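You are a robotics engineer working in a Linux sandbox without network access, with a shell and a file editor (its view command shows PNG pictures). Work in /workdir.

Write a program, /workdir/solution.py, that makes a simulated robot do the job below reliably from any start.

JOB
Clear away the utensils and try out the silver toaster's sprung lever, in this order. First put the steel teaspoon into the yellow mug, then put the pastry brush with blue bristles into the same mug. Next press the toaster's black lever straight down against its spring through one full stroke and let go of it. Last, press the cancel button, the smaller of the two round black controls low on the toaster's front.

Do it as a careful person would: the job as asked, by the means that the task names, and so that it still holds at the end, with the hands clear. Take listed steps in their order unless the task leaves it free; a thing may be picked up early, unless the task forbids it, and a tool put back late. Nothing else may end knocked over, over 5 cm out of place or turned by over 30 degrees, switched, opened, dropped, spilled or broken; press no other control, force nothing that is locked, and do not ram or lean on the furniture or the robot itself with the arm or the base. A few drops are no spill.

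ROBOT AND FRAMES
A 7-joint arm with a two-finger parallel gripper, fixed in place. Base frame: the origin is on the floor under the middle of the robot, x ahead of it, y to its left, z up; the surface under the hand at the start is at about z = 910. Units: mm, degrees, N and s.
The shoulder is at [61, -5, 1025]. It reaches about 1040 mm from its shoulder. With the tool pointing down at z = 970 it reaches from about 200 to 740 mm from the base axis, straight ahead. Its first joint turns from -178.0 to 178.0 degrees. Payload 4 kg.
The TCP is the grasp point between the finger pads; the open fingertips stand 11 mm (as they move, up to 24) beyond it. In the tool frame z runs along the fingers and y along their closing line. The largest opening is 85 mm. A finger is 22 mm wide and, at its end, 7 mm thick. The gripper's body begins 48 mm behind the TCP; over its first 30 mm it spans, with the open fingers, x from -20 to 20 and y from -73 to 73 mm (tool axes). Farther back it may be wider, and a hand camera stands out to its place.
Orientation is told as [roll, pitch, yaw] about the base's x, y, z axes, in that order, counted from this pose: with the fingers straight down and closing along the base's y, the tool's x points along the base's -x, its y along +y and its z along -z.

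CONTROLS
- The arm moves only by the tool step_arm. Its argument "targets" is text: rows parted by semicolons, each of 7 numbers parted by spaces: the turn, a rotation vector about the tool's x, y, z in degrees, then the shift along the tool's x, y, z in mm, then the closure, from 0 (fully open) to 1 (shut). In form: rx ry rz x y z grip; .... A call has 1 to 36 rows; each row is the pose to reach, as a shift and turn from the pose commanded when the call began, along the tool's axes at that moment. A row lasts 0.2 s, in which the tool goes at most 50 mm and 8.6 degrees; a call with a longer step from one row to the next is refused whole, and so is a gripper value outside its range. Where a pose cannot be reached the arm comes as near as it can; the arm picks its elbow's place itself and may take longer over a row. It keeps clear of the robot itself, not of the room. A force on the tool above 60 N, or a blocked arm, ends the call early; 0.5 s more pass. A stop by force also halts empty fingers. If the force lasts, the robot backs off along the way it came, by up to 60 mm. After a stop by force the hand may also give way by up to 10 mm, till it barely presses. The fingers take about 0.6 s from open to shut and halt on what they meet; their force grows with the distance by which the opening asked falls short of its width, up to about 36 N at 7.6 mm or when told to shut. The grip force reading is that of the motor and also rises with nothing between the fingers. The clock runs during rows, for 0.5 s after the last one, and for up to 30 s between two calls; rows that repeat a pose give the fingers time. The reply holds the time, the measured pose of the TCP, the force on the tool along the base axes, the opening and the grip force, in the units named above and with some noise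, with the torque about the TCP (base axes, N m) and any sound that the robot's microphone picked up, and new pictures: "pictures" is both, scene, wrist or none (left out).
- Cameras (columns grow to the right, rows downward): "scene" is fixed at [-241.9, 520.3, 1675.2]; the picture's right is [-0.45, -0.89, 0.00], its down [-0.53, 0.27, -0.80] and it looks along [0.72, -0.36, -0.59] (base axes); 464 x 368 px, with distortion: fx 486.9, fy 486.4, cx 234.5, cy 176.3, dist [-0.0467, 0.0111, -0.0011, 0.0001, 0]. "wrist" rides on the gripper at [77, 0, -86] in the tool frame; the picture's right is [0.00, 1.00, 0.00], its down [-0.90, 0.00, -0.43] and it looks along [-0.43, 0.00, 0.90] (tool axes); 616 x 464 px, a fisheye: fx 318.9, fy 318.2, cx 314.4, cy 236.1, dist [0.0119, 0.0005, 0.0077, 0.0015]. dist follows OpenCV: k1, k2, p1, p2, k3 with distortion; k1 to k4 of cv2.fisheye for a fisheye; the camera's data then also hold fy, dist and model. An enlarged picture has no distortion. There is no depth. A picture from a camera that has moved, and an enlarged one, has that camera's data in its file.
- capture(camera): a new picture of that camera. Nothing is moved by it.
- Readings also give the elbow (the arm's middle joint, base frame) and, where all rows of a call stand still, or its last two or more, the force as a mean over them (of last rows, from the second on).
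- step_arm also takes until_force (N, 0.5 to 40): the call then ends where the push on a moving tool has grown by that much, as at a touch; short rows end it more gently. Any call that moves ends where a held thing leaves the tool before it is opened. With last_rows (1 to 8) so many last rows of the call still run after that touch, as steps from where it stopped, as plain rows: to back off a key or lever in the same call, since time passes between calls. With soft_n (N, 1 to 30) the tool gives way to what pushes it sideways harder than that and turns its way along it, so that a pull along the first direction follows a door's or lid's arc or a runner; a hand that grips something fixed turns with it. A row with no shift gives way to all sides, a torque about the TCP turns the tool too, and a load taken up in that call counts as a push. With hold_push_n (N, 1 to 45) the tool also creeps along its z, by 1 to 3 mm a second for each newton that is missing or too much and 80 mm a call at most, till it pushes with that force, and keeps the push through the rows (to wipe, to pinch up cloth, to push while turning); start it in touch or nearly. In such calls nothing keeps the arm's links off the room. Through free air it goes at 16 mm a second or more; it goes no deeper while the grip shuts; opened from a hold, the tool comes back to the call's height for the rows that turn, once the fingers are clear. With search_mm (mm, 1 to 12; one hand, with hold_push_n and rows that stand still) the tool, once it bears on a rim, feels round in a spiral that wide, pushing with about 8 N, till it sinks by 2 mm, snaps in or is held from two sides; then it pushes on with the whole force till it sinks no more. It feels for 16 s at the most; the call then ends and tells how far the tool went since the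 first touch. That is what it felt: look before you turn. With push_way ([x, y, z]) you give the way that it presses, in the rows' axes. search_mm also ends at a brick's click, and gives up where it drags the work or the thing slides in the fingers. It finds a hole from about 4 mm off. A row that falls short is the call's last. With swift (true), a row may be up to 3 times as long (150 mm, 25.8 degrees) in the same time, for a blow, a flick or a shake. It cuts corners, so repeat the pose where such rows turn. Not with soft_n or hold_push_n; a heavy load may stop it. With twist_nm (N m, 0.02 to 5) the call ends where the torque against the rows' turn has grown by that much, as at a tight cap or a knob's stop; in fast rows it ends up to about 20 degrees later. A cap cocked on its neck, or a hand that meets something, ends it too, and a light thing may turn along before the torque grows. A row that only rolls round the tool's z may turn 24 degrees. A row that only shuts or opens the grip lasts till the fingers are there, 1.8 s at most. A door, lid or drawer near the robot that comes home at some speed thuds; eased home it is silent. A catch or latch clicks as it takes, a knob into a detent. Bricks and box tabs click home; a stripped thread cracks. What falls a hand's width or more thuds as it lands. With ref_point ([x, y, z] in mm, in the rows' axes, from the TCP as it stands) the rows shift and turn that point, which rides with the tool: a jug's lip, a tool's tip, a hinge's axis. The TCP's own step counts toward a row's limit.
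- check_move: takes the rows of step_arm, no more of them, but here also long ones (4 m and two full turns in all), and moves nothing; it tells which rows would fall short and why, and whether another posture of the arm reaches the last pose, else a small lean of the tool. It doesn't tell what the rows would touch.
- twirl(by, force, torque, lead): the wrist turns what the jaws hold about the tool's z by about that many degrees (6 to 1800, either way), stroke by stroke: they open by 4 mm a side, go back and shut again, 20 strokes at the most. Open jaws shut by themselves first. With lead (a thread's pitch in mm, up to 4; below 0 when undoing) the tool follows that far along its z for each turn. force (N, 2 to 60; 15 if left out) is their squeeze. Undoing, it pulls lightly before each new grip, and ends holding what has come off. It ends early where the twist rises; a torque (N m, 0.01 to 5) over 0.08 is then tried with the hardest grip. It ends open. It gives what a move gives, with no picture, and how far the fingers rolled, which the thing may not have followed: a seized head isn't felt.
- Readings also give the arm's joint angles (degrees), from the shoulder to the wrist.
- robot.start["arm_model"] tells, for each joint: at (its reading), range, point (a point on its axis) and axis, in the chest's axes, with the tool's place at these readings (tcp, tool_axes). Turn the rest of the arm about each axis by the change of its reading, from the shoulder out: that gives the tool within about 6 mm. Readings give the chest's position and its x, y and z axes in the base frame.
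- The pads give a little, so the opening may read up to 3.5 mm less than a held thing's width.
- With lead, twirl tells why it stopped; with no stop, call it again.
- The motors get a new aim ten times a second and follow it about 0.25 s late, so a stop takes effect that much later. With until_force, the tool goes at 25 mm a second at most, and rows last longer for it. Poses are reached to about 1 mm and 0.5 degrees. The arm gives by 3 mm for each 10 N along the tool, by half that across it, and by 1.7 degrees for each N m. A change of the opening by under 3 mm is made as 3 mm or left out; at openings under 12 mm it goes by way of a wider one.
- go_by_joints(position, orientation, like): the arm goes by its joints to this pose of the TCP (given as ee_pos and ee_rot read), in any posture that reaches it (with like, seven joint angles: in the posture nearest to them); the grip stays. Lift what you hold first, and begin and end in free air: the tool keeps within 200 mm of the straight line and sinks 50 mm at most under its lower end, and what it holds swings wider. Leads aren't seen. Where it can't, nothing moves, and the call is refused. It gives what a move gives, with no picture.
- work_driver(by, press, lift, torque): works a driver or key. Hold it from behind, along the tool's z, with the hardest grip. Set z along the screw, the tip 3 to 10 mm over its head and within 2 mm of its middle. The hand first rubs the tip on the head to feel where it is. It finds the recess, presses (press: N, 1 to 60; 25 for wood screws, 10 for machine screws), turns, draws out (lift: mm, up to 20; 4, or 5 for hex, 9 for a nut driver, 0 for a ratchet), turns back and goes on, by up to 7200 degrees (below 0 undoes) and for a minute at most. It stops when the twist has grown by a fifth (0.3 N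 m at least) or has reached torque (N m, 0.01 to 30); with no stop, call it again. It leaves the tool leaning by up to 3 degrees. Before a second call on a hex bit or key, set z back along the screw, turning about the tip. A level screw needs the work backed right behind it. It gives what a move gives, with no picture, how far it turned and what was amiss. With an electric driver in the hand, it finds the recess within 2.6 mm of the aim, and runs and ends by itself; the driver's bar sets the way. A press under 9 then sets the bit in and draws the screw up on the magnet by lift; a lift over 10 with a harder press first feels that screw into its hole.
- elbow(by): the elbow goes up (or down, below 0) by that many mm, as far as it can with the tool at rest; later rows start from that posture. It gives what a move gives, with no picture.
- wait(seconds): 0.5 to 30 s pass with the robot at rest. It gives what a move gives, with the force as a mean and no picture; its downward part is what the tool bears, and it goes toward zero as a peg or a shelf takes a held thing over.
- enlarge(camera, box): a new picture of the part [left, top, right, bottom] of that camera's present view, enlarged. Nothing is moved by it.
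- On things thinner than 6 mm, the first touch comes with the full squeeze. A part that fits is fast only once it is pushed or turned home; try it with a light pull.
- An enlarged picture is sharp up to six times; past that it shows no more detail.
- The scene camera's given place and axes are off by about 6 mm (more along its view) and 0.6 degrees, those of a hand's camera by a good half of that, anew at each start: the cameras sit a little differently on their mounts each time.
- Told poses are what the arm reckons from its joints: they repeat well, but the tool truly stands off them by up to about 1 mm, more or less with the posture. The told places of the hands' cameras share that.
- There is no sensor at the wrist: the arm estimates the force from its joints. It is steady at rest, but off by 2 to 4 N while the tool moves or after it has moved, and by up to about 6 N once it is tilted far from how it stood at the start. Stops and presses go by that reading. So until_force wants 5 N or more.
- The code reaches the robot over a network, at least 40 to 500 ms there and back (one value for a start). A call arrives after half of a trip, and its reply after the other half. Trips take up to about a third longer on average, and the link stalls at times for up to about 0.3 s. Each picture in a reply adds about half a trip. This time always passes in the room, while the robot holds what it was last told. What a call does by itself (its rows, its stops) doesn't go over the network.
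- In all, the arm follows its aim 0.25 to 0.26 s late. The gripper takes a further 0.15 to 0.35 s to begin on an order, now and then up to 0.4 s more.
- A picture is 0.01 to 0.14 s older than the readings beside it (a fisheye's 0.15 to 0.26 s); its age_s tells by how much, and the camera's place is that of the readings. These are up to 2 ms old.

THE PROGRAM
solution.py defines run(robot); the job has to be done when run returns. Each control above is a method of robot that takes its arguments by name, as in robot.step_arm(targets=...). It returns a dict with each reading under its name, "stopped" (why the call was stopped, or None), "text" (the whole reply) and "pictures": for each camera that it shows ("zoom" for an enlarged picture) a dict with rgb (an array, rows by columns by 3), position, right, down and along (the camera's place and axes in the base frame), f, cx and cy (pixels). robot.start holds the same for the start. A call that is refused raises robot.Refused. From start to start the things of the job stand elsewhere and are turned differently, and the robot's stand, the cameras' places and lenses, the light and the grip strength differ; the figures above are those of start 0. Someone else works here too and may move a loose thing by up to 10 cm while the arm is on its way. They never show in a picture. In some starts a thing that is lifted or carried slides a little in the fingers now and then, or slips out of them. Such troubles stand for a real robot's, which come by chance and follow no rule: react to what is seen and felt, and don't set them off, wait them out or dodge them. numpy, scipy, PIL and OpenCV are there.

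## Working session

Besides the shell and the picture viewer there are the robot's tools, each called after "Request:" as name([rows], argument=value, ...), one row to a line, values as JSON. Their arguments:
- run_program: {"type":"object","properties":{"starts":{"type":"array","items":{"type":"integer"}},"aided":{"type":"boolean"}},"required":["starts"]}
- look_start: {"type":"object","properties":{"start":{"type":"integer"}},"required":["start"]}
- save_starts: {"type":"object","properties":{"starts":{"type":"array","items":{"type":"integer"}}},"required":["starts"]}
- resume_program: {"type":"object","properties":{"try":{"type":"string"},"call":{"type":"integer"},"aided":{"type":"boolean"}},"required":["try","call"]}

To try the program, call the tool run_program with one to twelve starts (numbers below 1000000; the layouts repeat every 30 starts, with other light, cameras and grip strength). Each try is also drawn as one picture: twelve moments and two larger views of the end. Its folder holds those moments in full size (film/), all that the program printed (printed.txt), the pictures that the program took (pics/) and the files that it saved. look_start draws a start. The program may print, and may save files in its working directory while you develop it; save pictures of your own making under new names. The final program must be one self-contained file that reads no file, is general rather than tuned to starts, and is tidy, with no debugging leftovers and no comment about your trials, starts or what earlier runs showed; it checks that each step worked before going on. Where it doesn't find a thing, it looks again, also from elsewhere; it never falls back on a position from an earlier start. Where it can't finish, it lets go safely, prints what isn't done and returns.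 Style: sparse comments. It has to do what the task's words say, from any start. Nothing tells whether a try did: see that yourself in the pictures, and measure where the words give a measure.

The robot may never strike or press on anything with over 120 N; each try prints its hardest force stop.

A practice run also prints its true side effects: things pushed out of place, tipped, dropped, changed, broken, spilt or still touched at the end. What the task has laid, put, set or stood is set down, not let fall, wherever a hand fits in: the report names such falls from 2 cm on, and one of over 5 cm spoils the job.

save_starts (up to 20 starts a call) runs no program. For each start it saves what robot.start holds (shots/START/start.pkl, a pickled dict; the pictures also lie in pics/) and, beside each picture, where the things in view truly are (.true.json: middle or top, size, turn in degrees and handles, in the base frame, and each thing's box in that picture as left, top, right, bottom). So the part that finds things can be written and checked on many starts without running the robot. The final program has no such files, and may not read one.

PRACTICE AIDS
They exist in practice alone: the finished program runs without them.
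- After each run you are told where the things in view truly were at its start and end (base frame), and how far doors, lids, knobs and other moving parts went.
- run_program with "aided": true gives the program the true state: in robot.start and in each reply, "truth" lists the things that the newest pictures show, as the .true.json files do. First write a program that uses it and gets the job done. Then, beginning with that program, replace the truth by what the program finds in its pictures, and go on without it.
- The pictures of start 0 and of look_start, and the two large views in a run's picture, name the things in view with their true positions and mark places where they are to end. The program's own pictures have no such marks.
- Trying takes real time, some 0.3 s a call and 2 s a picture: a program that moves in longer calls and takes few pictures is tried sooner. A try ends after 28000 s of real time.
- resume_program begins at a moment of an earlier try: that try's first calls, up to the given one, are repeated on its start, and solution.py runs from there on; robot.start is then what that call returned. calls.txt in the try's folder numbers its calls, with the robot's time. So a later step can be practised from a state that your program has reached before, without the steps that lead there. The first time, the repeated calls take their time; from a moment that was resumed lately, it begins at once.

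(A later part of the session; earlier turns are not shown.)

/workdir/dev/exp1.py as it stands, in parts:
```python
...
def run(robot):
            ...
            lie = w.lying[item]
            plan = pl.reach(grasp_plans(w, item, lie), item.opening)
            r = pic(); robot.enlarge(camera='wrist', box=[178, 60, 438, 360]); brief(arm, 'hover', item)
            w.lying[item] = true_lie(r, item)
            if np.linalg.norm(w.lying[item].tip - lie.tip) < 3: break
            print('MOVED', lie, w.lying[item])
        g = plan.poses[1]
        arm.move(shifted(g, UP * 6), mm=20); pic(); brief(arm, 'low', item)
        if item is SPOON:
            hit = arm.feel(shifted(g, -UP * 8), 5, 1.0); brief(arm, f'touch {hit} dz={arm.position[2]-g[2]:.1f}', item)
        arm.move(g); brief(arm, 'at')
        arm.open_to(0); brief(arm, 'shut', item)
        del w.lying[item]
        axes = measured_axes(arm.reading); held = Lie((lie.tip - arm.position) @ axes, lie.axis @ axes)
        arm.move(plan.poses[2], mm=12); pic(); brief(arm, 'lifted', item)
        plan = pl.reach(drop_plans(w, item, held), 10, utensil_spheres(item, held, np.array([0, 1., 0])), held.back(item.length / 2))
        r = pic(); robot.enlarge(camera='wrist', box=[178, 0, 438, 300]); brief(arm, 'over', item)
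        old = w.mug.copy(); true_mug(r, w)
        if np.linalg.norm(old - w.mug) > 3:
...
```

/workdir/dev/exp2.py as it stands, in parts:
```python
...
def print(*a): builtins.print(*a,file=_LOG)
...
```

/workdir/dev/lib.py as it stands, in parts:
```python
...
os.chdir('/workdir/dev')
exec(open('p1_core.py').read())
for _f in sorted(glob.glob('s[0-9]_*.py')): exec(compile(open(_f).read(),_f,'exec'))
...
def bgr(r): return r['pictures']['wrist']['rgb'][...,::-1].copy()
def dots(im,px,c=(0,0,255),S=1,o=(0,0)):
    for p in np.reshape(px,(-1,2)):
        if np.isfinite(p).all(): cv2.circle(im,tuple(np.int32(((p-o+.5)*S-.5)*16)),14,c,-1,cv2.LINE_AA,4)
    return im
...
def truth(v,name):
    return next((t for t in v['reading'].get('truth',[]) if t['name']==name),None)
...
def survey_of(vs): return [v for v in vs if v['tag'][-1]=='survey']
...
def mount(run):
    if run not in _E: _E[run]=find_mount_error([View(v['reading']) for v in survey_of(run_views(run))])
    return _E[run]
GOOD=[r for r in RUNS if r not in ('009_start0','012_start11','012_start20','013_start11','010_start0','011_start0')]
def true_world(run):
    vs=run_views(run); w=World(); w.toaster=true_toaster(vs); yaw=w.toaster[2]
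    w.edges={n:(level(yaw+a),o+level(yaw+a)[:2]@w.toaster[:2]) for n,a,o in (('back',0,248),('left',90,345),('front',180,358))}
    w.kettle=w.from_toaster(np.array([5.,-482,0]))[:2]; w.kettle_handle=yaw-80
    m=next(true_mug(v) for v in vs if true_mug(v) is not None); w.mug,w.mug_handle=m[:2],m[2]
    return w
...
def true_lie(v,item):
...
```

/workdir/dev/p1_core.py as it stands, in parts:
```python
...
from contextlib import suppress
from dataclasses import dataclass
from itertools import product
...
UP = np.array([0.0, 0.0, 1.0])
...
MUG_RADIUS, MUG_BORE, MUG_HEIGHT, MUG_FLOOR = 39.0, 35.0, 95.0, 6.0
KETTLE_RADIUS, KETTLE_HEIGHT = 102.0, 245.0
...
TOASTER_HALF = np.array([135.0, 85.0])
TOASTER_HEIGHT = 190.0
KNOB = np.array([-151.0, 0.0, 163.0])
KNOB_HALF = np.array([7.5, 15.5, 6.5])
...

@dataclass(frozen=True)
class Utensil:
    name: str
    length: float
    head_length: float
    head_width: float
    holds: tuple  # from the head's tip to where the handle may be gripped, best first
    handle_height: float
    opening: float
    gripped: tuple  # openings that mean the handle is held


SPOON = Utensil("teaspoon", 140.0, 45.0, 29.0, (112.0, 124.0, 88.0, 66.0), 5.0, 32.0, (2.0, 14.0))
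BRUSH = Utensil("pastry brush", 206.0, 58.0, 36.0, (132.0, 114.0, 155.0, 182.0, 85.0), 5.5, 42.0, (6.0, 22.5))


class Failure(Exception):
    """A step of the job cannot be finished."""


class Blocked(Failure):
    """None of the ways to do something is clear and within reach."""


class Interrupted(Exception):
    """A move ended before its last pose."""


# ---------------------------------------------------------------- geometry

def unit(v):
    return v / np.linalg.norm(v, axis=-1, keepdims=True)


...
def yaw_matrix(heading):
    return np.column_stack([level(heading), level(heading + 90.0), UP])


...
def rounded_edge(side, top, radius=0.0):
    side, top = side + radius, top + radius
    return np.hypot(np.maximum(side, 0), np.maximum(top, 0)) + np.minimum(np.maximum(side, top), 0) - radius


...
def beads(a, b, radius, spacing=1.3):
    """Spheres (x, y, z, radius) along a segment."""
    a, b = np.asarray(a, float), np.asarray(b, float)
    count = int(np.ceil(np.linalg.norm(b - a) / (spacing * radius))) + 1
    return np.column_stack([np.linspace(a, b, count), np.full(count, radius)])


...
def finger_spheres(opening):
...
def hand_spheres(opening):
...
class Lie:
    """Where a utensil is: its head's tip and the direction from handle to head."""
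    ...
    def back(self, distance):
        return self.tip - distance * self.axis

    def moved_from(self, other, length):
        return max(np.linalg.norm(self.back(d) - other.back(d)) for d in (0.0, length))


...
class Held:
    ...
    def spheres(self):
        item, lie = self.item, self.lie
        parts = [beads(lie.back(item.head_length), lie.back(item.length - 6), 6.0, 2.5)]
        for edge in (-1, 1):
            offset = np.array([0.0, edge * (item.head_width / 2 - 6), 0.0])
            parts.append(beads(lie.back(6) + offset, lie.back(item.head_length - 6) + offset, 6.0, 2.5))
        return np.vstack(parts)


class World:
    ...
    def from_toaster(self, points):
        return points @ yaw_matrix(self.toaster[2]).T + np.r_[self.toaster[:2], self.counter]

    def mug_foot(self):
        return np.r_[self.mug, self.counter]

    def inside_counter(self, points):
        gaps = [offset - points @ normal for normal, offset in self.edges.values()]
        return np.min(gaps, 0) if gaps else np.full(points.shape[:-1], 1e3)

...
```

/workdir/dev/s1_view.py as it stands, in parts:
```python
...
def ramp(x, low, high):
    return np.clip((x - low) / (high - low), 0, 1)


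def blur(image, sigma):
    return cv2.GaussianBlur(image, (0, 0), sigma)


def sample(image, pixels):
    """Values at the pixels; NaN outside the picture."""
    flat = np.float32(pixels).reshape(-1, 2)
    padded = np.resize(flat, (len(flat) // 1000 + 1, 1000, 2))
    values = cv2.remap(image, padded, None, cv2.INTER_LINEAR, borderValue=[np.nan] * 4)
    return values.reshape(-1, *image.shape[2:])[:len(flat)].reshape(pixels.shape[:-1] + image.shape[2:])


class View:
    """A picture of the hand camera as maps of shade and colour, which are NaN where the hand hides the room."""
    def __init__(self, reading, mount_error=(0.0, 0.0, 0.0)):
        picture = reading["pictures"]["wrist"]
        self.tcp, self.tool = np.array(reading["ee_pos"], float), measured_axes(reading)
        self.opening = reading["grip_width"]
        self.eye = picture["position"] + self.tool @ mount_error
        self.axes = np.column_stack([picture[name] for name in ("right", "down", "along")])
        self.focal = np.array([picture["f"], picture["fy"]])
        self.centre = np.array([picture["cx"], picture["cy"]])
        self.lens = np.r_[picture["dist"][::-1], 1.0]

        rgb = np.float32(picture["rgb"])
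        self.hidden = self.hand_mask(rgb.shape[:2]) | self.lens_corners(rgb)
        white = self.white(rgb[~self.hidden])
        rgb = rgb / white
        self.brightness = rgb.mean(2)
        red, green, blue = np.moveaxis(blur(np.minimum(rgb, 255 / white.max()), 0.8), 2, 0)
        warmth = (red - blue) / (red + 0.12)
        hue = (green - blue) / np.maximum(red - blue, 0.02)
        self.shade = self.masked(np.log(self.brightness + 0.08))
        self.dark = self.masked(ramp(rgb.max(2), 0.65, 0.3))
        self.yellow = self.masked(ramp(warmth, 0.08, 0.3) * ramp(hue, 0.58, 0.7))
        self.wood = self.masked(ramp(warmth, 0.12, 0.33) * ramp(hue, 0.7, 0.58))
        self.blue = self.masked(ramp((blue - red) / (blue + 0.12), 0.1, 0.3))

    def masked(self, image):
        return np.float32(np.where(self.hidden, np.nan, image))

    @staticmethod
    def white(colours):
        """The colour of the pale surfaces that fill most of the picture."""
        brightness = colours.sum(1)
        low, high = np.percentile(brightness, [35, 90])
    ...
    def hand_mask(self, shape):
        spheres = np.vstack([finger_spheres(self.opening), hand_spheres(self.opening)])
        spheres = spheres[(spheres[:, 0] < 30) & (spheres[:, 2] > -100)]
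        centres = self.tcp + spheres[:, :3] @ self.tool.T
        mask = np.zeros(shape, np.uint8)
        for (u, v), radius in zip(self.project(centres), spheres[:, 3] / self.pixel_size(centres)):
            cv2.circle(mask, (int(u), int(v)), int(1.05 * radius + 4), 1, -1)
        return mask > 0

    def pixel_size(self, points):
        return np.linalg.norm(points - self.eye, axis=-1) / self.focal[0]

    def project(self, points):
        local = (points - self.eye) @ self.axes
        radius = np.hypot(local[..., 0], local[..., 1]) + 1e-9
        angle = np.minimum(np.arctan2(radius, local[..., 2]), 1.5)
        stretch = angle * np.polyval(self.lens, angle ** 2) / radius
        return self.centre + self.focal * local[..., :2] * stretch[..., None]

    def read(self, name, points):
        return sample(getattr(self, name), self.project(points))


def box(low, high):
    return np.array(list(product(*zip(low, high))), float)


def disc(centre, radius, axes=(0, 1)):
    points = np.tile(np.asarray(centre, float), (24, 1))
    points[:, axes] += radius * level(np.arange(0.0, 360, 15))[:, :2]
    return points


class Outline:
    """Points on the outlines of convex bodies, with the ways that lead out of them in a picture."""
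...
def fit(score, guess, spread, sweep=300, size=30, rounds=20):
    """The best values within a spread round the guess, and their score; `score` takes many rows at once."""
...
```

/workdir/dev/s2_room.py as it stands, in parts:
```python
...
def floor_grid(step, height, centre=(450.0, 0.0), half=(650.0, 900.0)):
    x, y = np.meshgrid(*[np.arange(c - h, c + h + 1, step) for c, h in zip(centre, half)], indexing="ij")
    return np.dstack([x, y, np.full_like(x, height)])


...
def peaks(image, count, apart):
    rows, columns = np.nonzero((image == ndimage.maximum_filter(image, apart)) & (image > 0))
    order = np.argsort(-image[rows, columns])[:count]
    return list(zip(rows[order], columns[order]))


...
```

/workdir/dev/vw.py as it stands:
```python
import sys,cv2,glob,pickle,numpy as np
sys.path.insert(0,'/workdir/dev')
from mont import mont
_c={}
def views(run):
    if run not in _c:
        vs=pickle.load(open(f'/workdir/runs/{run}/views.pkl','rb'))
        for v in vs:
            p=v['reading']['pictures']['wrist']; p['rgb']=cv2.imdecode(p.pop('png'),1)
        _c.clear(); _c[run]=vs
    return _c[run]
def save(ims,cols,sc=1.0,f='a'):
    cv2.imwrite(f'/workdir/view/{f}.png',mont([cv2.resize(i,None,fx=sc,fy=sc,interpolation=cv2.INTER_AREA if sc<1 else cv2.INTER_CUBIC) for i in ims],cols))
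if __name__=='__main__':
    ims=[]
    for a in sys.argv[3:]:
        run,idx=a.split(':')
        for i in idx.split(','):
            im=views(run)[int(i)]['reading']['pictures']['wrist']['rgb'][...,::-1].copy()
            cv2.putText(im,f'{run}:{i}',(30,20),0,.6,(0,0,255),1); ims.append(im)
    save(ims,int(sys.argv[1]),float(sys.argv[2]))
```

View /workdir/view/a.png

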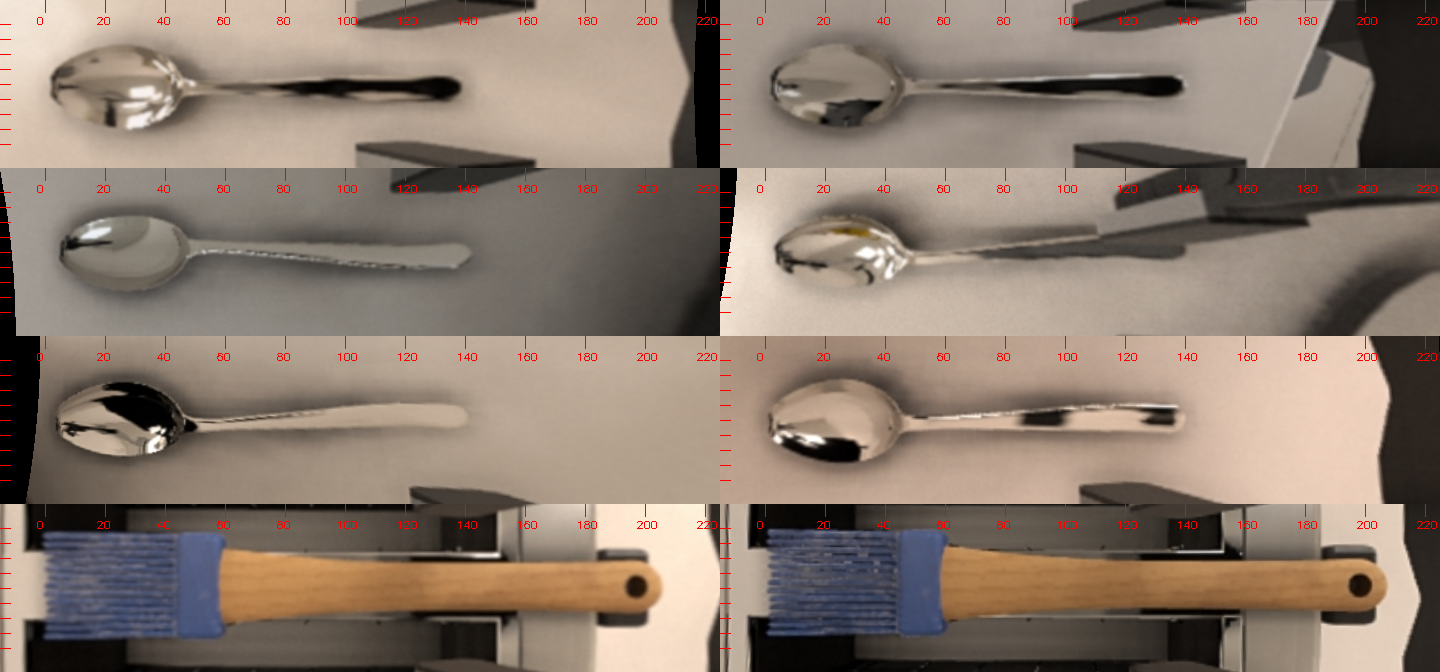

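```bash
cd /workdir/dev; python - <<'EOF'
s=open('p1_core.py').read()
a=s.index("@dataclass(frozen=True)\nclass Utensil"); b=s.index("class Failure")
s=s[:a]+'''@dataclass(frozen=True)
class Utensil:
    name: str
    profile: tuple  # distance from the head's tip, half width, height over the axis
    head_length: float
    handle_height: float
    holds: tuple  # from the head's tip to where the handle may be gripped, best first
    opening: float
    gripped: tuple  # openings that mean that it is held

    @property
    def length(self):
        return self.profile[-1][0]

    def section(self, distance):
        """Half width and height over the axis at a distance from the tip."""
        stations, half_widths, heights = np.transpose(self.profile)
        return np.interp(distance, stations, half_widths), np.interp(distance, stations, heights)


SPOON = Utensil(
    name="teaspoon",
    profile=((1, 2, 5), (4, 6.5, 5), (9, 10.3, 5), (16, 13, 5), (24, 14, 5), (32, 13, 5), (39, 10, 5), (44, 5.5, 6),
             (50, 2.3, 7), (62, 2.3, 7), (82, 3, 4), (115, 4.2, 0), (133, 4.2, -3), (138, 3, -3.5), (140, 1, -3.5)),
    head_length=46.0, handle_height=5.0, holds=(112.0, 124.0, 88.0, 66.0), opening=32.0, gripped=(2.0, 14.0))
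BRUSH = Utensil(
    name="pastry brush",
    profile=((0, 4, 2), (0.5, 16.5, 2), (57, 17.5, 3), (59, 12.3, 2), (100, 9.3, 2), (135, 8.3, 2), (198, 8.2, 2),
             (204, 5, 2), (206, 1.5, 2)),
    head_length=58.0, handle_height=5.5, holds=(132.0, 114.0, 155.0, 182.0, 85.0), opening=42.0, gripped=(6.0, 22.5))


'''+s[b:]
s=s.replace("edge * (item.head_width / 2 - 6)","edge * (item.section(24)[0] - 6)")
open('p1_core.py','w').write(s)
s=open('s1_view.py').read()
s=s.replace('''        self.blue = self.masked(ramp((blue - red) / (blue + 0.12), 0.1, 0.3))
''','''        self.blue = self.masked(ramp((blue - red) / (blue + 0.12), 0.1, 0.3))

        smooth = blur(np.log(self.brightness + 0.08), 0.9)
        down, right = np.gradient(smooth)
        xx, yy, xy = (blur(product, 0.9) for product in (right * right, down * down, right * down))
        energy = xx + yy + 0.025 ** 2
        self.busy = self.masked((xx + yy) / energy)
        self.grain = np.dstack([self.masked((xx - yy) / energy), self.masked(2 * xy / energy)])
''')
open('s1_view.py','w').write(s)
EOF
cat > s3_items.py <<'EOF'


# ---------------------------------------------------------------- finding the utensils

def lie_axes(angles):
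    """A utensil's axis, its way across and its way up, for rows of heading, slope and roll."""
    return Rotation.from_euler("ZYX", angles * [1, -1, 1], degrees=True).as_matrix()


class Shape:
    """A utensil's outline, and how well it shows in a picture."""

    def __init__(self, item):
        self.item = item
        ends = [station[0] for station in item.profile[:3] + item.profile[-3:]]
        stations = np.unique(np.r_[ends, np.linspace(6, item.head_length - 2, 9),
                                   np.linspace(item.head_length + 4, item.length - 10, 14)])
        self.stations = np.r_[stations, stations[::-1]]
        half_width, height = item.section(self.stations)
        self.points = np.column_stack([-self.stations, half_width * np.repeat([1, -1], len(stations)), height])
        self.head = self.stations < item.head_length

    def evidence(self, view, tips, axes):
        """From -1 to 1 for every outline point of every lie; NaN where it is hidden."""
        pixels = view.project(tips[:, None] + self.points @ np.swapaxes(axes, 1, 2))
        along = np.roll(pixels, -1, 1) - np.roll(pixels, 1, 1)
        out = unit(along[..., ::-1] * [1, -1] + 1e-9)
        if self.item is SPOON:
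            # Polished steel has no colour of its own: any edge that runs the right way counts.
            grain = sample(view.grain, pixels)
            return grain[..., 0] * (out[..., 0] ** 2 - out[..., 1] ** 2) + 2 * grain[..., 1] * out[..., 0] * out[..., 1]
        out *= np.sign(((pixels - pixels.mean(1, keepdims=True)) * out).sum((1, 2)))[:, None, None]
        colours = np.dstack([view.blue, view.wood])
        steps = np.mean([sample(colours, pixels - r * out) - sample(colours, pixels + r * out) for r in (1.5, 4)], 0)
        return np.where(self.head, steps[..., 0], steps[..., 1])

    def likeness(self, view, tips, axes):
        """High only where both head and handle show."""
        evidence = self.evidence(view, tips, axes)
        head, handle = (share(evidence[:, part]) for part in (self.head, ~self.head))
        return 0.25 * (head + handle) + 0.5 * np.minimum(head, handle)


def share(evidence):
    return np.nansum(evidence, -1) / (0.7 * np.isfinite(evidence).sum(-1) + 0.3 * evidence.shape[-1])


def rough_lies(item, view, world, support, near):
    """Middles and headings at which one picture suggests the utensil, lying flat at some height."""
    step, height = 4.0, support + item.handle_height
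    centre, half = (view.eye[:2], (520.0, 520.0)) if near is None else (near[:2], (260.0, 260.0))
    grid = floor_grid(step, height, centre, half)
    maps = [np.nan_to_num(view.read(name, grid)) for name in (("busy", "busy") if item is SPOON else ("blue", "wood"))]
    patch = floor_grid(step, 0.0, (0, 0), (128, 128) if item is BRUSH else (96, 96))
    headings, matches = np.arange(0.0, 360, 7.5), []
    for heading in headings:
        ahead, aside = np.moveaxis(patch @ yaw_matrix(heading), 2, 0)[:2]
        distance = item.length / 2 - ahead
        beyond = np.hypot(np.clip(np.abs(aside) - item.section(distance)[0], 0, None), np.clip(np.abs(ahead) - item.length / 2, 0, None))
        parts = []
        for image, part in zip(maps, (distance < item.head_length, distance > item.head_length + 4)):
            inside, around = part & (beyond < 2.5), part & (beyond > 9) & (beyond < 20)
            parts.append(cv2.filter2D(image, -1, inside / inside.sum() - around / around.sum()))
        matches.append(0.25 * (parts[0] + parts[1]) + 0.5 * np.minimum(*parts))
    best, match = np.argmax(matches, 0), np.max(matches, 0)
    match *= (world.inside_counter(grid) > -10) & (world.distance(grid + 8 * UP, (SPOON.name, BRUSH.name)) > 0)
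    if support > world.counter:
        match *= world.distance(grid, (SPOON.name, BRUSH.name)) < 70
    return [(match[cell], np.r_[grid[cell], headings[best[cell]], 0.0, 0.0]) for cell in peaks(match, 3, 9)]


def lying_score(shape, views):
    def score(values):
        axes = lie_axes(values[:, 3:])
        tips = values[:, :3] + shape.item.length / 2 * axes[:, :, 0]
        ranked = np.sort([shape.likeness(view, tips, axes) for view in views], 0)[::-1]
        weights = 0.35 ** np.arange(len(views))
        return weights @ ranked
    return score


def find_lying(item, views, world, near=None, decoys=()):
    shape, guesses = Shape(item), []
    supports = [world.counter] + [world.counter + TOASTER_HEIGHT] * (item is BRUSH)
    for view, support in product(views, supports):
        place = None if near is None else near.back(item.length / 2)
        guesses += [(match, guess, view) for match, guess in rough_lies(item, view, world, support, place)]
    guesses.sort(key=lambda guess: -guess[0])
    fits = []
    for match, guess, view in guesses[:6]:
        values, quality = fit(lying_score(shape, [view]), guess, (14, 14, 0.1, 9, 0.1, 0.1), 1000)
        fits.append((quality, match, values))
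    return sorted(fits, key=lambda f: -f[0])
EOF
cat > t7.py <<'EOF'
from lib import *
def err(item,val,L):
    ax=lie_axes(val[None,3:])[0,:,0]; l=Lie(val[:3]+ax*item.length/2,ax); return l.moved_from(L,item.length)
def show(item,f,L):
    good=[x for x in f if err(item,x[2],L)<15]; bad=[x for x in f if err(item,x[2],L)>=15]
    return (f"{good[0][0]:.2f}({good[0][1]:.2f}) e{err(item,good[0][2],L):.1f}" if good else 'MISS')+(f" x{bad[0][0]:.2f}({max(b[1] for b in bad):.2f})" if bad else '')
for run in GOOD:
    vs=run_views(run); e=mount(run); W=true_world(run); sv=survey_of(vs)
    V=[View(v['reading'],e) for v in sv]; out=[]
    for item in (SPOON,BRUSH):
        L=next(true_lie(v,item) for v in sv if truth(v,item.name)); t0=time.time()
        out.append(show(item,find_lying(item,V,W),L)+f' {time.time()-t0:.1f}s')
    print(run,out); out=[]
    seen_brush=False
    for i,v in enumerate(vs):
        if v['tag'][-1] in('pick_up','views_around') and not v['held']:
            t=truth(v,'teaspoon'); item=SPOON if t and t['foot_top_z'][1]<1000 and not seen_brush else BRUSH
            L=true_lie(v,item)
            if L is None: continue
            out.append(f"{i}{item.name[0]} "+show(item,find_lying(item,[View(v['reading'],e)],W,L),L))
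    print('   ','|'.join(out))
EOF
time python t7.py
```

```text
009_start9 ['MISS x0.67(0.65) 4.4s', '0.60(0.90) e6.7 x0.46(0.45) 4.9s']
    8t 0.60(0.64) e0.7 x0.53(0.37)|9t 0.57(0.51) e4.0 x0.21(0.32)|10t 0.46(0.53) e5.7 x0.48(0.32)|11t 0.52(0.53) e5.5 x0.22(0.33)|12t 0.51(0.54) e4.4 x0.37(0.38)|13t 0.53(0.57) e5.1 x0.25(0.30)|14t 0.51(0.54) e5.4 x0.30(0.40)|15t 0.54(0.57) e5.0 x0.22(0.30)|22p 0.74(0.86) e1.8 x0.18(0.23)|23p 0.68(0.88) e1.7 x0.16(0.24)
012_start0 ['MISS x0.78(0.67) 4.1s', '0.59(0.90) e3.5 x0.42(0.45) 4.9s']
    8t 0.64(0.61) e2.4 x0.37(0.43)|9t 0.70(0.57) e0.8 x0.36(0.40)|16p MISS x0.00(0.00)|17p MISS x0.00(0.00)|18p MISS x0.00(0.00)|25p MISS x0.00(0.00)|26p MISS x0.00(0.00)|27p MISS x0.00(0.00)|28t 0.57(0.52) e0.8 x0.34(0.56)
012_start10 ['MISS x0.73(0.68) 4.2s', '0.57(0.91) e2.9 x0.41(0.43) 5.1s']
    8t 0.71(0.60) e4.9 x0.43(0.41)|9t 0.63(0.50) e4.1 x0.30(0.32)|10t 0.71(0.72) e4.7 x0.41(0.44)|11t 0.65(0.61) e4.0 x0.36(0.41)|18p 0.74(0.87) e1.4 x0.19(0.23)|19p 0.67(0.89) e1.1 x0.16(0.23)
012_start12 ['MISS x0.49(0.62) 4.1s', '0.69(0.88) e4.5 x0.41(0.41) 5.0s']
    8t 0.58(0.46) e1.9 x0.41(0.54)|9t 0.63(0.50) e1.6 x0.21(0.39)|11t MISS x0.44(0.55)|12t 0.54(0.49) e3.0 x0.51(0.52)|13t 0.54(0.53) e3.1 x0.23(0.34)|14t 0.51(0.47) e2.9 x0.35(0.37)|15t 0.57(0.52) e1.5 x0.37(0.36)|16t 0.67(0.50) e0.6 x0.34(0.34)|23p 0.77(0.88) e2.7 x0.20(0.24)|24p 0.71(0.86) e2.1 x0.17(0.23)|25p 0.72(0.86) e2.5 x0.17(0.22)|26p 0.79(0.87) e2.8 x0.19(0.24)|27p 0.73(0.89) e2.0 x0.18(0.23)|31p 0.76(0.54) e2.9 x0.23(0.21)|32p 0.86(0.71) e2.4 x0.20(0.19)|33p 0.84(0.76) e1.5 x0.20(0.21)
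012_start16 ['MISS x0.79(0.69) 4.2s', '0.70(0.84) e5.1 x0.45(0.40) 5.4s']
    8t 0.75(0.56) e2.3 x0.37(0.48)|9t 0.81(0.59) e1.6 x0.34(0.46)|10t 0.73(0.63) e4.9 x0.39(0.44)|11t 0.74(0.59) e3.0 x0.46(0.45)|12t 0.66(0.66) e3.7 x0.29(0.45)|13t 0.58(0.74) e9.4 x0.22(0.29)|15t 0.54(0.62) e6.2 x0.45(0.60)|16t 0.59(0.65) e6.8 x0.41(0.51)|17t 0.65(0.65) e2.8 x0.28(0.35)|24p 0.77(0.83) e3.0 x0.20(0.23)|25p 0.71(0.84) e2.5 x0.17(0.22)
012_start17 ['MISS x0.74(0.70) 4.2s', '0.58(0.95) e4.5 x0.41(0.43) 5.0s']
    8t 0.61(0.64) e4.9 x0.53(0.45)|9t 0.65(0.62) e3.9 x0.13(0.33)|10t 0.61(0.57) e7.5 x0.52(0.49)|11t 0.64(0.52) e2.8 x0.50(0.35)|12t 0.60(0.55) e3.7 x0.45(0.56)|13t 0.62(0.52) e3.7 x0.32(0.35)|20p 0.72(0.88) e0.9 x0.18(0.23)|21p 0.65(0.90) e1.2 x0.15(0.23)|22p 0.69(0.86) e1.2 x0.16(0.23)|23p 0.74(0.89) e1.2 x0.18(0.23)|24p 0.65(0.90) e1.2 x0.15(0.23)
012_start25 ['0.58(0.66) e1.8 x0.58(0.65) 4.1s', '0.63(0.86) e3.9 x0.50(0.38) 5.0s']
    8t 0.54(0.66) e2.0 x0.47(0.37)|9t 0.58(0.62) e0.6 x0.33(0.41)|10t 0.57(0.65) e4.7 x0.24(0.47)|11t 0.51(0.52) e6.2 x0.32(0.38)|12t 0.48(0.62) e2.6 x0.39(0.40)|13t 0.58(0.66) e2.4 x0.23(0.35)|15t 0.71(0.67) e1.3 x0.29(0.40)|16t 0.65(0.72) e1.5 x0.41(0.44)|17t 0.65(0.64) e0.8 x0.28(0.38)|24p 0.72(0.87) e1.8 x0.18(0.23)|25p 0.65(0.91) e1.0 x0.15(0.23)
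012_start7 ['MISS x0.60(0.65) 4.1s', '0.59(0.90) e3.5 x0.41(0.42) 4.9s']
    8t 0.71(0.63) e3.5 x0.40(0.47)|9t 0.78(0.62) e2.3 x0.54(0.45)|10t 0.64(0.57) e4.4 x0.43(0.50)|11t 0.74(0.54) e3.2 x0.52(0.49)|12t 0.68(0.67) e4.5 x0.45(0.50)|13t 0.77(0.64) e2.1 x0.51(0.41)|14t 0.73(0.67) e3.5 x0.40(0.48)|15t 0.79(0.63) e3.8 x0.42(0.46)|16t 0.68(0.64) e2.8 x0.43(0.50)|17t 0.74(0.62) e3.2 x0.49(0.41)|18t 0.71(0.65) e4.8 x0.38(0.54)|19t 0.78(0.64) e3.9 x0.45(0.53)|20t 0.66(0.63) e4.5 x0.41(0.55)|21t 0.77(0.63) e3.1 x0.47(0.54)|22t 0.66(0.56) e4.2 x0.49(0.54)|23t 0.77(0.65) e3.3 x0.31(0.35)|24t 0.72(0.66) e5.5 x0.40(0.50)|25t 0.82(0.63) e4.4 x0.39(0.40)|26t 0.62(0.64) e2.5 x0.41(0.54)|27t 0.72(0.62) e3.9 x0.48(0.55)|28t 0.75(0.66) e4.7 x0.40(0.53)|29t 0.79(0.65) e3.6 x0.39(0.36)|30t 0.70(0.63) e3.3 x0.49(0.53)|31t 0.80(0.66) e3.2 x0.30(0.36)|32t 0.62(0.51) e4.5 x0.48(0.56)|33t 0.78(0.64) e2.9 x0.44(0.47)|34t 0.73(0.63) e4.9 x0.49(0.51)|35t 0.77(0.64) e3.7 x0.29(0.31)|36t 0.70(0.65) e4.8 x0.38(0.51)|37t 0.80(0.65) e3.4 x0.42(0.52)|38t 0.73(0.67) e4.0 x0.41(0.52)|39t 0.79(0.66) e3.6 x0.29(0.32)
012_start8 ['0.72(0.74) e2.4 x0.78(0.68) 3.8s', '0.62(0.89) e2.4 x0.38(0.44) 4.5s']
    8t 0.62(0.74) e1.9 x0.37(0.37)|9t 0.65(0.63) e1.3 x0.14(0.28)|10t 0.63(0.72) e2.8 x0.27(0.36)|11t 0.63(0.69) e2.4 x0.46(0.31)|13t 0.53(0.53) e2.8 x0.49(0.38)|14t 0.63(0.71) e4.9 x0.31(0.42)|15t 0.56(0.68) e3.3 x0.45(0.33)|20p 0.75(0.86) e1.1 x0.19(0.24)|21p 0.69(0.89) e1.5 x0.16(0.24)
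real	2m8.780s
user	2m7.827s
sys	0m0.827s
```

```bash
cd /workdir/dev; python - <<'EOF'
s=open('s3_items.py').read()
s=s.replace("fits.append((quality, match, values))","fits.append((quality, match, values, view))")
open('s3_items.py','w').write(s)
EOF
cat >> lib.py <<'EOF'
def err(item,val,L):
    ax=lie_axes(val[None,3:])[0,:,0]; l=Lie(val[:3]+ax*item.length/2,ax); return l.moved_from(L,item.length)
def crop(v,r,pts,size=190,txt='',c=(0,0,255)):
    px=v.project(pts); lo,hi=px.min(0),px.max(0); half=max((hi-lo).max()/2+15,45); cen=(lo+hi)/2; S=size/(2*half); org=cen-half
    im=cv2.warpAffine(bgr(r),np.array([[S,0,-S*org[0]+(S-1)/2],[0,S,-S*org[1]+(S-1)/2]]),(size,size),flags=cv2.INTER_CUBIC)
    dots(im,px,c,S,org); cv2.putText(im,txt,(2,12),0,.42,(255,0,0),1); return im
def shape_pts(item,val):
    ax=lie_axes(val[None,3:])[0]; return val[:3]+ax[:,0]*item.length/2+Shape(item).points[::2]@ax.T
EOF
cat > t8.py <<'EOF'
from lib import *
ims=[]
for run in GOOD[:6]:
    vs=run_views(run); e=mount(run); W=true_world(run); sv=survey_of(vs)
    V=[View(v['reading'],e) for v in sv]
    for q,m,val,v in find_lying(SPOON,V,W)[:4]: ims.append(crop(v,sv[V.index(v)]['reading'],shape_pts(SPOON,val),txt=f'{V.index(v)} {q:.2f} {m:.2f}'))
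for run,idx in (('009_start9',(8,10)),('012_start12',(11,12)),('012_start17',(8,10)),('012_start7',(9,)),('012_start8',(13,))):
    vs=run_views(run); e=mount(run); W=true_world(run)
    for i in idx:
        v=View(vs[i]['reading'],e); L=true_lie(vs[i],SPOON)
        for q,m,val,v in find_lying(SPOON,[v],W,L)[:2]: ims.append(crop(v,vs[i]['reading'],shape_pts(SPOON,val),txt=f'{i} {q:.2f} {m:.2f}'))
save(ims,8)
EOF
python t8.py
```

```text
(no output)
```

View /workdir/view/a.png

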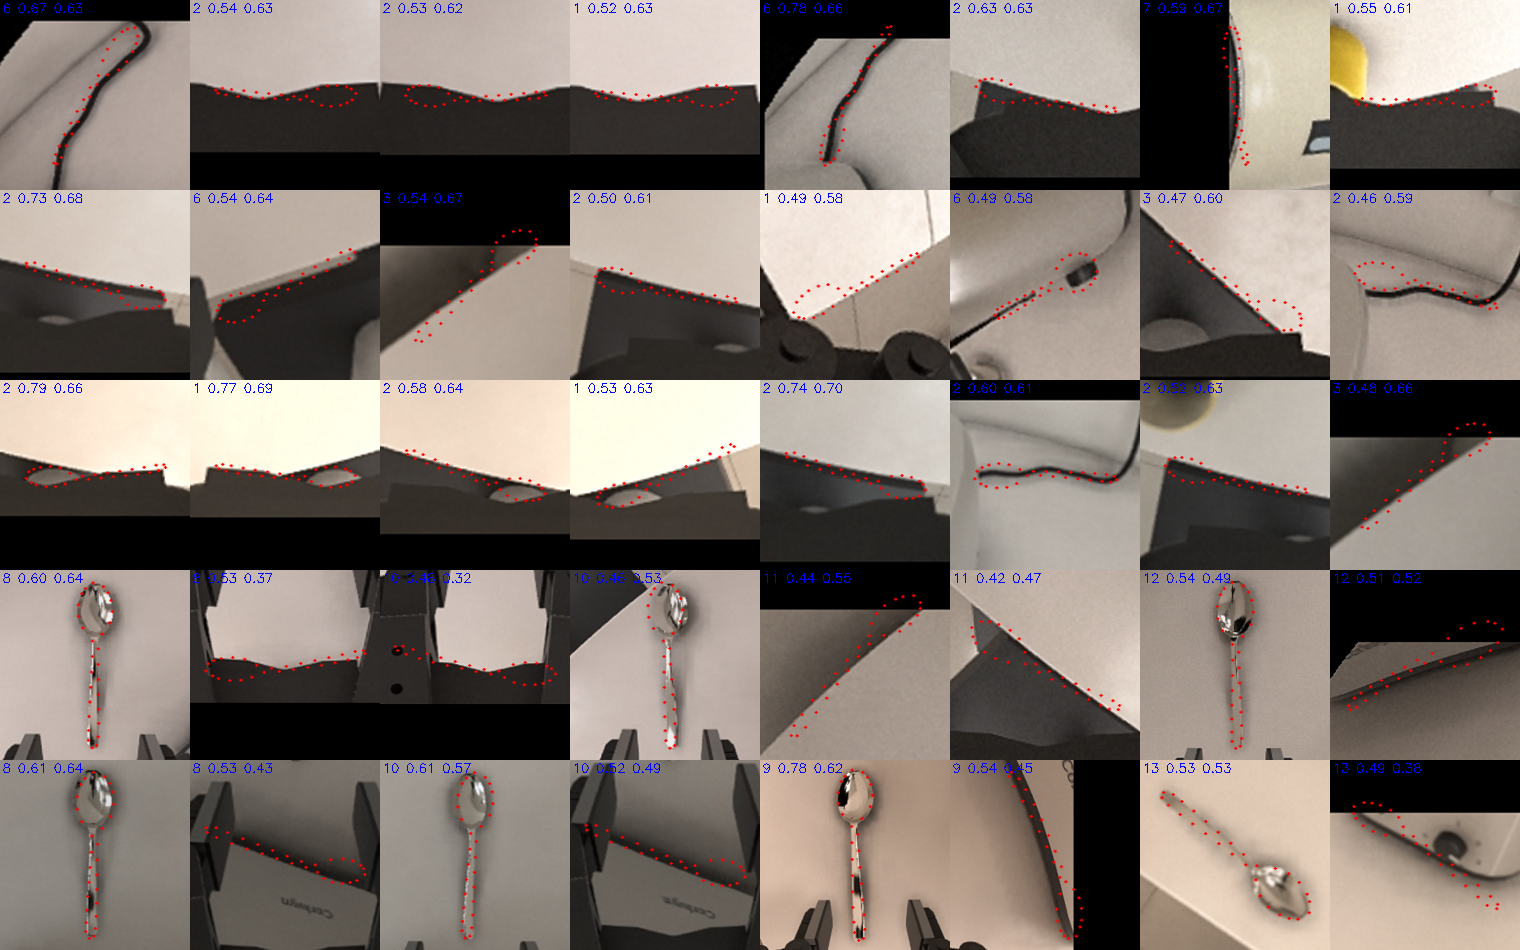

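```bash
cd /workdir/dev; python - <<'EOF'
s=open('s1_view.py').read()
s=s.replace("spheres = np.vstack([finger_spheres(self.opening), hand_spheres(self.opening)])","spheres = np.vstack([finger_spheres(self.opening), hand_spheres(self.opening), beads((12, -26, -59), (12, 26, -59), 15, 0.5)])")
s=s.replace('''    def pixel_size(''','''    def without(self, bodies):
        """This view with the edges of some convex bodies, and all that is behind them, left out."""
        covered, view = np.zeros(self.hidden.shape, np.uint8), copy(self)
        for body in bodies:
            cv2.fillPoly(covered, [np.int32(self.project(Outline(self, [body], 120).points))], 1)
        blank = np.float32(np.where(cv2.dilate(covered, np.ones((9, 9), np.uint8)), np.nan, 0))
        view.busy, view.grain = self.busy + blank, self.grain + blank[..., None]
        return view

    def pixel_size(''')
s=s.replace('''def disc(''','''def cylinder(foot, radius, height):
    return np.vstack([disc(foot, radius), disc(foot + height * UP, radius)])


def disc(''')
open('s1_view.py','w').write(s)
s=open('p1_core.py').read()
s=s.replace("from dataclasses","from copy import copy\nfrom dataclasses",1)
open('p1_core.py','w').write(s)
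s=open('s3_items.py').read()
a=s.index("class Shape"); b=s.index("def lying_score")
s=s[:a]+'''def share(evidence):
    return np.nansum(evidence, -1) / (0.7 * np.isfinite(evidence).sum(-1) + 0.3 * evidence.shape[-1])


class Shape:
    """A utensil's outline, and how well it shows in a picture."""

    def __init__(self, item):
        self.item, head = item, item.head_length
        ends = [station[0] for station in item.profile[:3] + item.profile[-3:]]
        stations = np.unique(np.r_[ends, np.linspace(6, head - 2, 9), np.linspace(head + 4, item.length - 10, 14)])
        self.stations, side = np.r_[stations, stations[::-1]], np.repeat([1, -1], len(stations))
        half_width, height = item.section(self.stations)
        self.points = np.column_stack([-self.stations, side * half_width, height])
        self.head = self.stations < head
        front, cheeks = self.stations < 10, (self.stations >= 10) & (self.stations < 0.75 * head)
        self.parts = [front, self.head & ~front & ~cheeks]
        self.parts += [part & (side == sign) for part in (cheeks, ~self.head) for sign in (1, -1)]

    def evidence(self, view, tips, axes):
        """From -1 to 1 for every outline point of every lie; NaN where it is hidden."""
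        pixels = view.project(tips[:, None] + self.points @ np.swapaxes(axes, 1, 2))
        along = np.roll(pixels, -1, 1) - np.roll(pixels, 1, 1)
        out = unit(along[..., ::-1] * [1, -1] + 1e-9)
        if self.item is SPOON:
            # Polished steel has no colour of its own: any edge that runs the right way counts.
            grain = sample(view.grain, pixels)
            return grain[..., 0] * (out[..., 0] ** 2 - out[..., 1] ** 2) + 2 * grain[..., 1] * out[..., 0] * out[..., 1]
        out *= np.sign(((pixels - pixels.mean(1, keepdims=True)) * out).sum((1, 2)))[:, None, None]
        colours = np.dstack([view.blue, view.wood])
        steps = np.mean([sample(colours, pixels - r * out) - sample(colours, pixels + r * out) for r in (1.5, 4)], 0)
        return np.where(self.head, steps[..., 0], steps[..., 1])

    def likeness(self, view, tips, axes):
        """High only where all parts of the outline show."""
        evidence = self.evidence(view, tips, axes)
        parts = np.sort([share(evidence[:, part]) for part in self.parts], 0)
        return 0.5 * (share(evidence) + parts[:3].mean(0))


def standing_things(world):
    """Convex bodies round the toaster, the kettle and the mug."""
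    corners = [cylinder(np.r_[(TOASTER_HALF - 30) * signs, 0], 32, TOASTER_HEIGHT - 8) for signs in product((-1, 1), repeat=2)]
    bodies = [world.from_toaster(np.vstack(corners)), world.from_toaster(box((-160, -44, 25), (-130, 38, 50))),
              world.from_toaster(KNOB + box(-KNOB_HALF, KNOB_HALF))]
    if world.kettle is not None:
        bodies.append(cylinder(np.r_[world.kettle, world.counter], KETTLE_RADIUS - 8, KETTLE_HEIGHT))
    if world.mug is not None:
        bodies.append(cylinder(world.mug_foot(), MUG_RADIUS, MUG_HEIGHT))
    return bodies


def stencils(item, step):
    """For each heading, kernels that compare the head's two halves and the handle with what surrounds them."""
    patch = floor_grid(step, 0.0, (0, 0), [step * ((item.length / 2 + 24) // step)] * 2)
    for heading in np.arange(0.0, 360, 7.5):
        ahead, aside = np.moveaxis(patch @ yaw_matrix(heading), 2, 0)[:2]
        distance = item.length / 2 - ahead
        beyond = rounded_edge(np.abs(aside) - item.section(distance)[0], np.abs(ahead) - item.length / 2)
        head, inside, around = distance < item.head_length, beyond < 2.5, (beyond > 9) & (beyond < 20)
        parts = [(head & (aside > 5), head), (head & (aside < -5), head), (~head, ~head)]
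        yield heading, [(inside & part) / (inside & part).sum() - (around & zone) / (around & zone).sum() for part, zone in parts]


def rough_lies(item, view, world, support, near):
    """Middles and headings at which one picture suggests the utensil, lying flat at some height."""
    step = 4.0
    centre, half = (view.eye[:2], (480.0, 480.0)) if near is None else (near[:2], (240.0, 240.0))
    grid = floor_grid(step, support + item.handle_height, centre, half)
    names = ("busy",) * 3 if item is SPOON else ("blue", "blue", "wood")
    maps = [np.nan_to_num(view.read(name, grid)) * (world.inside_counter(grid) > 10) for name in names]
    headings, matches = [], []
    for heading, kernels in stencils(item, step):
        parts = [cv2.filter2D(image, -1, kernel) for image, kernel in zip(maps, kernels)]
        headings.append(heading)
        matches.append(0.3 * np.mean(parts, 0) + 0.7 * np.min(parts, 0))
    best, match = np.argmax(matches, 0), np.max(matches, 0)
    return [(match[cell], np.r_[grid[cell], headings[best[cell]], 0.0, 0.0]) for cell in peaks(match, 3, 9)]


'''+s[b:]
s=s.replace("    supports = [world","    if item is SPOON:\n        views = [view.without(standing_things(world)) for view in views]\n    supports = [world")
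open('s3_items.py','w').write(s)
EOF
cat > t7.py <<'EOF'
from lib import *
from multiprocessing import Pool
def one(run):
    vs=run_views(run); e=mount(run); W=true_world(run); sv=survey_of(vs); rows=[]
    def add(tag,item,f,L,rs):
        good=[x for x in f if err(item,x[2],L)<15]; bad=[x for x in f if err(item,x[2],L)>=15]
        cr=lambda x:crop(x[3],next(r for r in rs if np.allclose(r['ee_pos'],x[3].tcp)),shape_pts(item,x[2]),txt=f'{run[4:]} {tag} {x[0]:.2f} {x[1]:.2f}')
        rows.append(dict(run=run,tag=tag,item=item.name,q=good[0][0] if good else 0,m=good[0][1] if good else 0,e=err(item,good[0][2],L) if good else 99,x=bad[0][0] if bad else 0,xm=max(b[1] for b in bad) if bad else 0,gi=cr(good[0]) if good else None,bi=cr(bad[0]) if bad else None))
    V=[View(v['reading'],e) for v in sv]
    for item in (SPOON,BRUSH):
        L=next(true_lie(v,item) for v in sv if truth(v,item.name)); add('S',item,find_lying(item,V,W),L,[v['reading'] for v in sv])
    for i,v in enumerate(vs[:14 if run=='012_start7' else 99]):
        if v['tag'][-1] in('pick_up','views_around') and not v['held']:
            t=truth(v,'teaspoon'); item=SPOON if t and t['foot_top_z'][1]<1000 else BRUSH
            L=true_lie(v,item)
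            if L is None or (run=='012_start0' and 10<i<28): continue
            add(str(i),item,find_lying(item,[View(v['reading'],e)],W,L),L,[v['reading']])
    return rows
rows=sum(Pool(2).map(one,GOOD),[]); ims=[]
for name in (SPOON.name,BRUSH.name):
  for sur in (1,0):
    R=[r for r in rows if r['item']==name and (r['tag']=='S')==sur]
    print(name,'survey' if sur else 'close',len(R),{k:(100*np.percentile([r[k] for r in R],[0,10,50,90,100])).round().astype(int).tolist() for k in 'q m x xm'.split()},np.percentile([r['e'] for r in R],[50,90,100]))
R=[r for r in rows if r['item']==SPOON.name]
print([(r['run'],r['tag']) for r in rows if r['gi'] is None])
ims=[r['gi'] for r in sorted(R,key=lambda r:r['q']) if r['gi'] is not None][:8]+[r['gi'] for r in sorted(R,key=lambda r:-r['e']) if r['gi'] is not None][:8]+[r['bi'] for r in sorted(R,key=lambda r:-r['x'])][:8]
save(ims,8)
EOF
time python t7.py
```

```text
teaspoon survey 9 {'q': [0, 0, 54, 59, 68], 'm': [0, 0, 58, 66, 74], 'x': [55, 56, 58, 67, 70], 'xm': [58, 58, 62, 67, 79]} [ 4.1 99.  99. ]
teaspoon close 60 {'q': [0, 48, 59, 71, 79], 'm': [0, 45, 56, 65, 73], 'x': [11, 17, 21, 30, 37], 'xm': [17, 19, 22, 27, 62]} [ 3.2  5.7 99. ]
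pastry brush survey 9 {'q': [55, 56, 58, 67, 67], 'm': [83, 84, 89, 91, 93], 'x': [25, 26, 28, 31, 32], 'xm': [41, 41, 42, 47, 47]} [4.5 5.5 6.8]
pastry brush close 23 {'q': [58, 60, 68, 78, 83], 'm': [51, 69, 84, 89, 90], 'x': [28, 28, 31, 33, 36], 'xm': [15, 21, 40, 43, 46]} [1.6 2.9 3.1]
[('012_start16', 'S'), ('012_start16', '13'), ('012_start7', 'S')]
real	1m20.942s
user	2m26.335s
sys	0m0.701s
```

View /workdir/view/a.png

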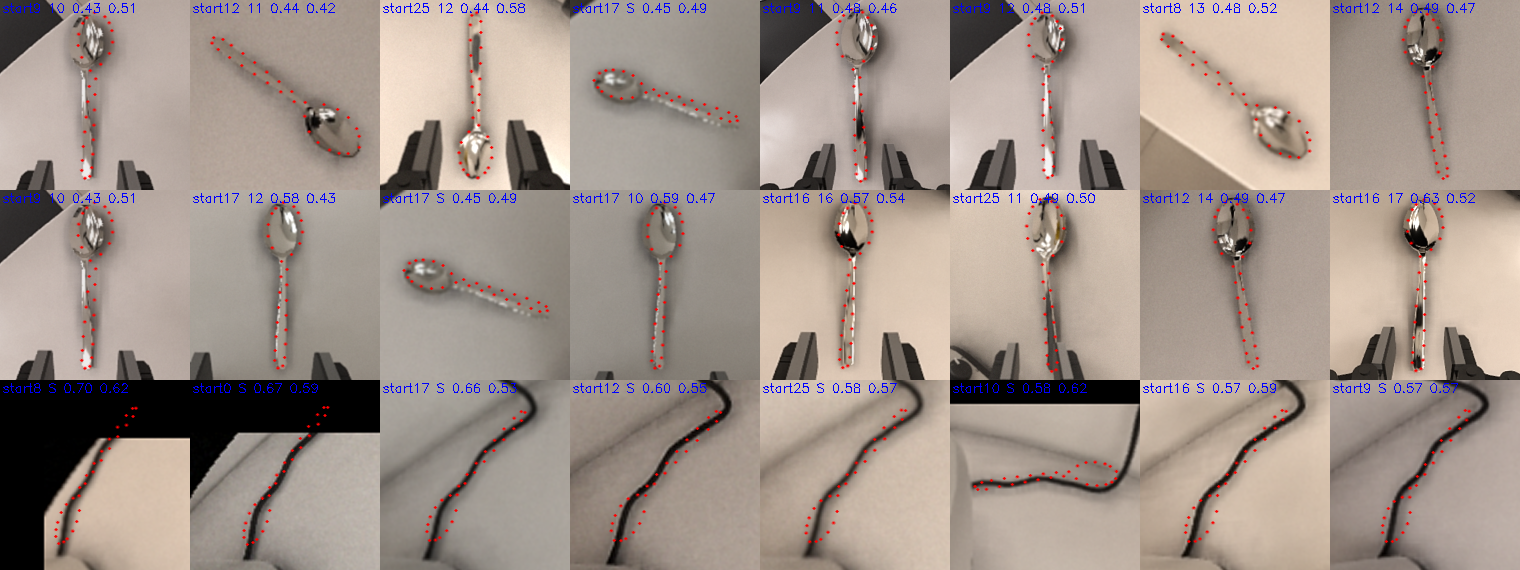

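```bash
cd /workdir/dev; python - <<'EOF'
s=open('s1_view.py').read()
a=s.index("        smooth = blur("); b=s.index("    def masked")
s=s[:a]+'''        down, right = np.gradient(blur(np.log(self.brightness + 0.08), 0.8))
        energy = right ** 2 + down ** 2 + 0.02 ** 2
        crest = cv2.Canny(np.int16(1000 * right), np.int16(1000 * down), 6, 10, L2gradient=True) > 0
        self.busy = self.masked(blur((right ** 2 + down ** 2) / energy, 0.8))
        self.grain = np.dstack([self.masked(3.0 * blur(crest * part / energy, 1.2))
                                for part in (right ** 2 - down ** 2, 2 * right * down)])

'''+s[b:]
s=s.replace("        self.shade = self.masked(np.log(self.brightness + 0.08))","        self.shade = self.masked(np.log(self.brightness + 0.08))")
open('s1_view.py','w').write(s)
s=open('s3_items.py').read()
s=s.replace('''    maps = [np.nan_to_num(view.read(name, grid)) * (world.inside_counter(grid) > 10) for name in names]
''','''    maps = [np.nan_to_num(view.read(name, grid)) * (world.inside_counter(grid) > 10) for name in names]
    sharp = view.pixel_size(grid) < 1.75
''').replace("np.argmax(matches, 0), np.max(matches, 0)\n    return [(match[cell]","np.argmax(matches, 0), np.max(matches, 0) * sharp\n    return [(match[cell]")
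s=s.replace('''        values, quality = fit(lying_score(shape, [view]), guess, (14, 14, 0.1, 9, 0.1, 0.1), 1000)
''','''        score = lying_score(shape, [view])
        values = fit(score, guess, (12, 12, 0.1, 7, 0.1, 0.1), 2000)[0]
        values, quality = fit(score, values, (4, 4, 3, 2.5, 1.5, 25 if item is SPOON else 1), 500, rounds=30)
''')
open('s3_items.py','w').write(s)
EOF
time python t7.py
```

```text
teaspoon survey 9 {'q': [49, 54, 59, 68, 76], 'm': [38, 42, 50, 60, 68], 'x': [38, 39, 52, 63, 70], 'xm': [43, 47, 52, 59, 63]} [ 5.9  9.6 10.6]
teaspoon close 60 {'q': [0, 48, 57, 70, 77], 'm': [0, 44, 50, 60, 69], 'x': [10, 14, 22, 30, 67], 'xm': [16, 18, 21, 26, 61]} [ 4.1  7.7 99. ]
pastry brush survey 9 {'q': [60, 61, 65, 74, 74], 'm': [83, 84, 89, 91, 93], 'x': [25, 25, 28, 30, 34], 'xm': [38, 39, 40, 47, 47]} [ 9.2 10.3 11.3]
pastry brush close 23 {'q': [68, 69, 74, 80, 84], 'm': [51, 69, 84, 89, 90], 'x': [32, 34, 37, 40, 41], 'xm': [15, 21, 40, 43, 46]} [6.6 6.9 7.1]
[('012_start16', '13')]
real	1m28.870s
user	2m42.459s
sys	0m0.660s
```

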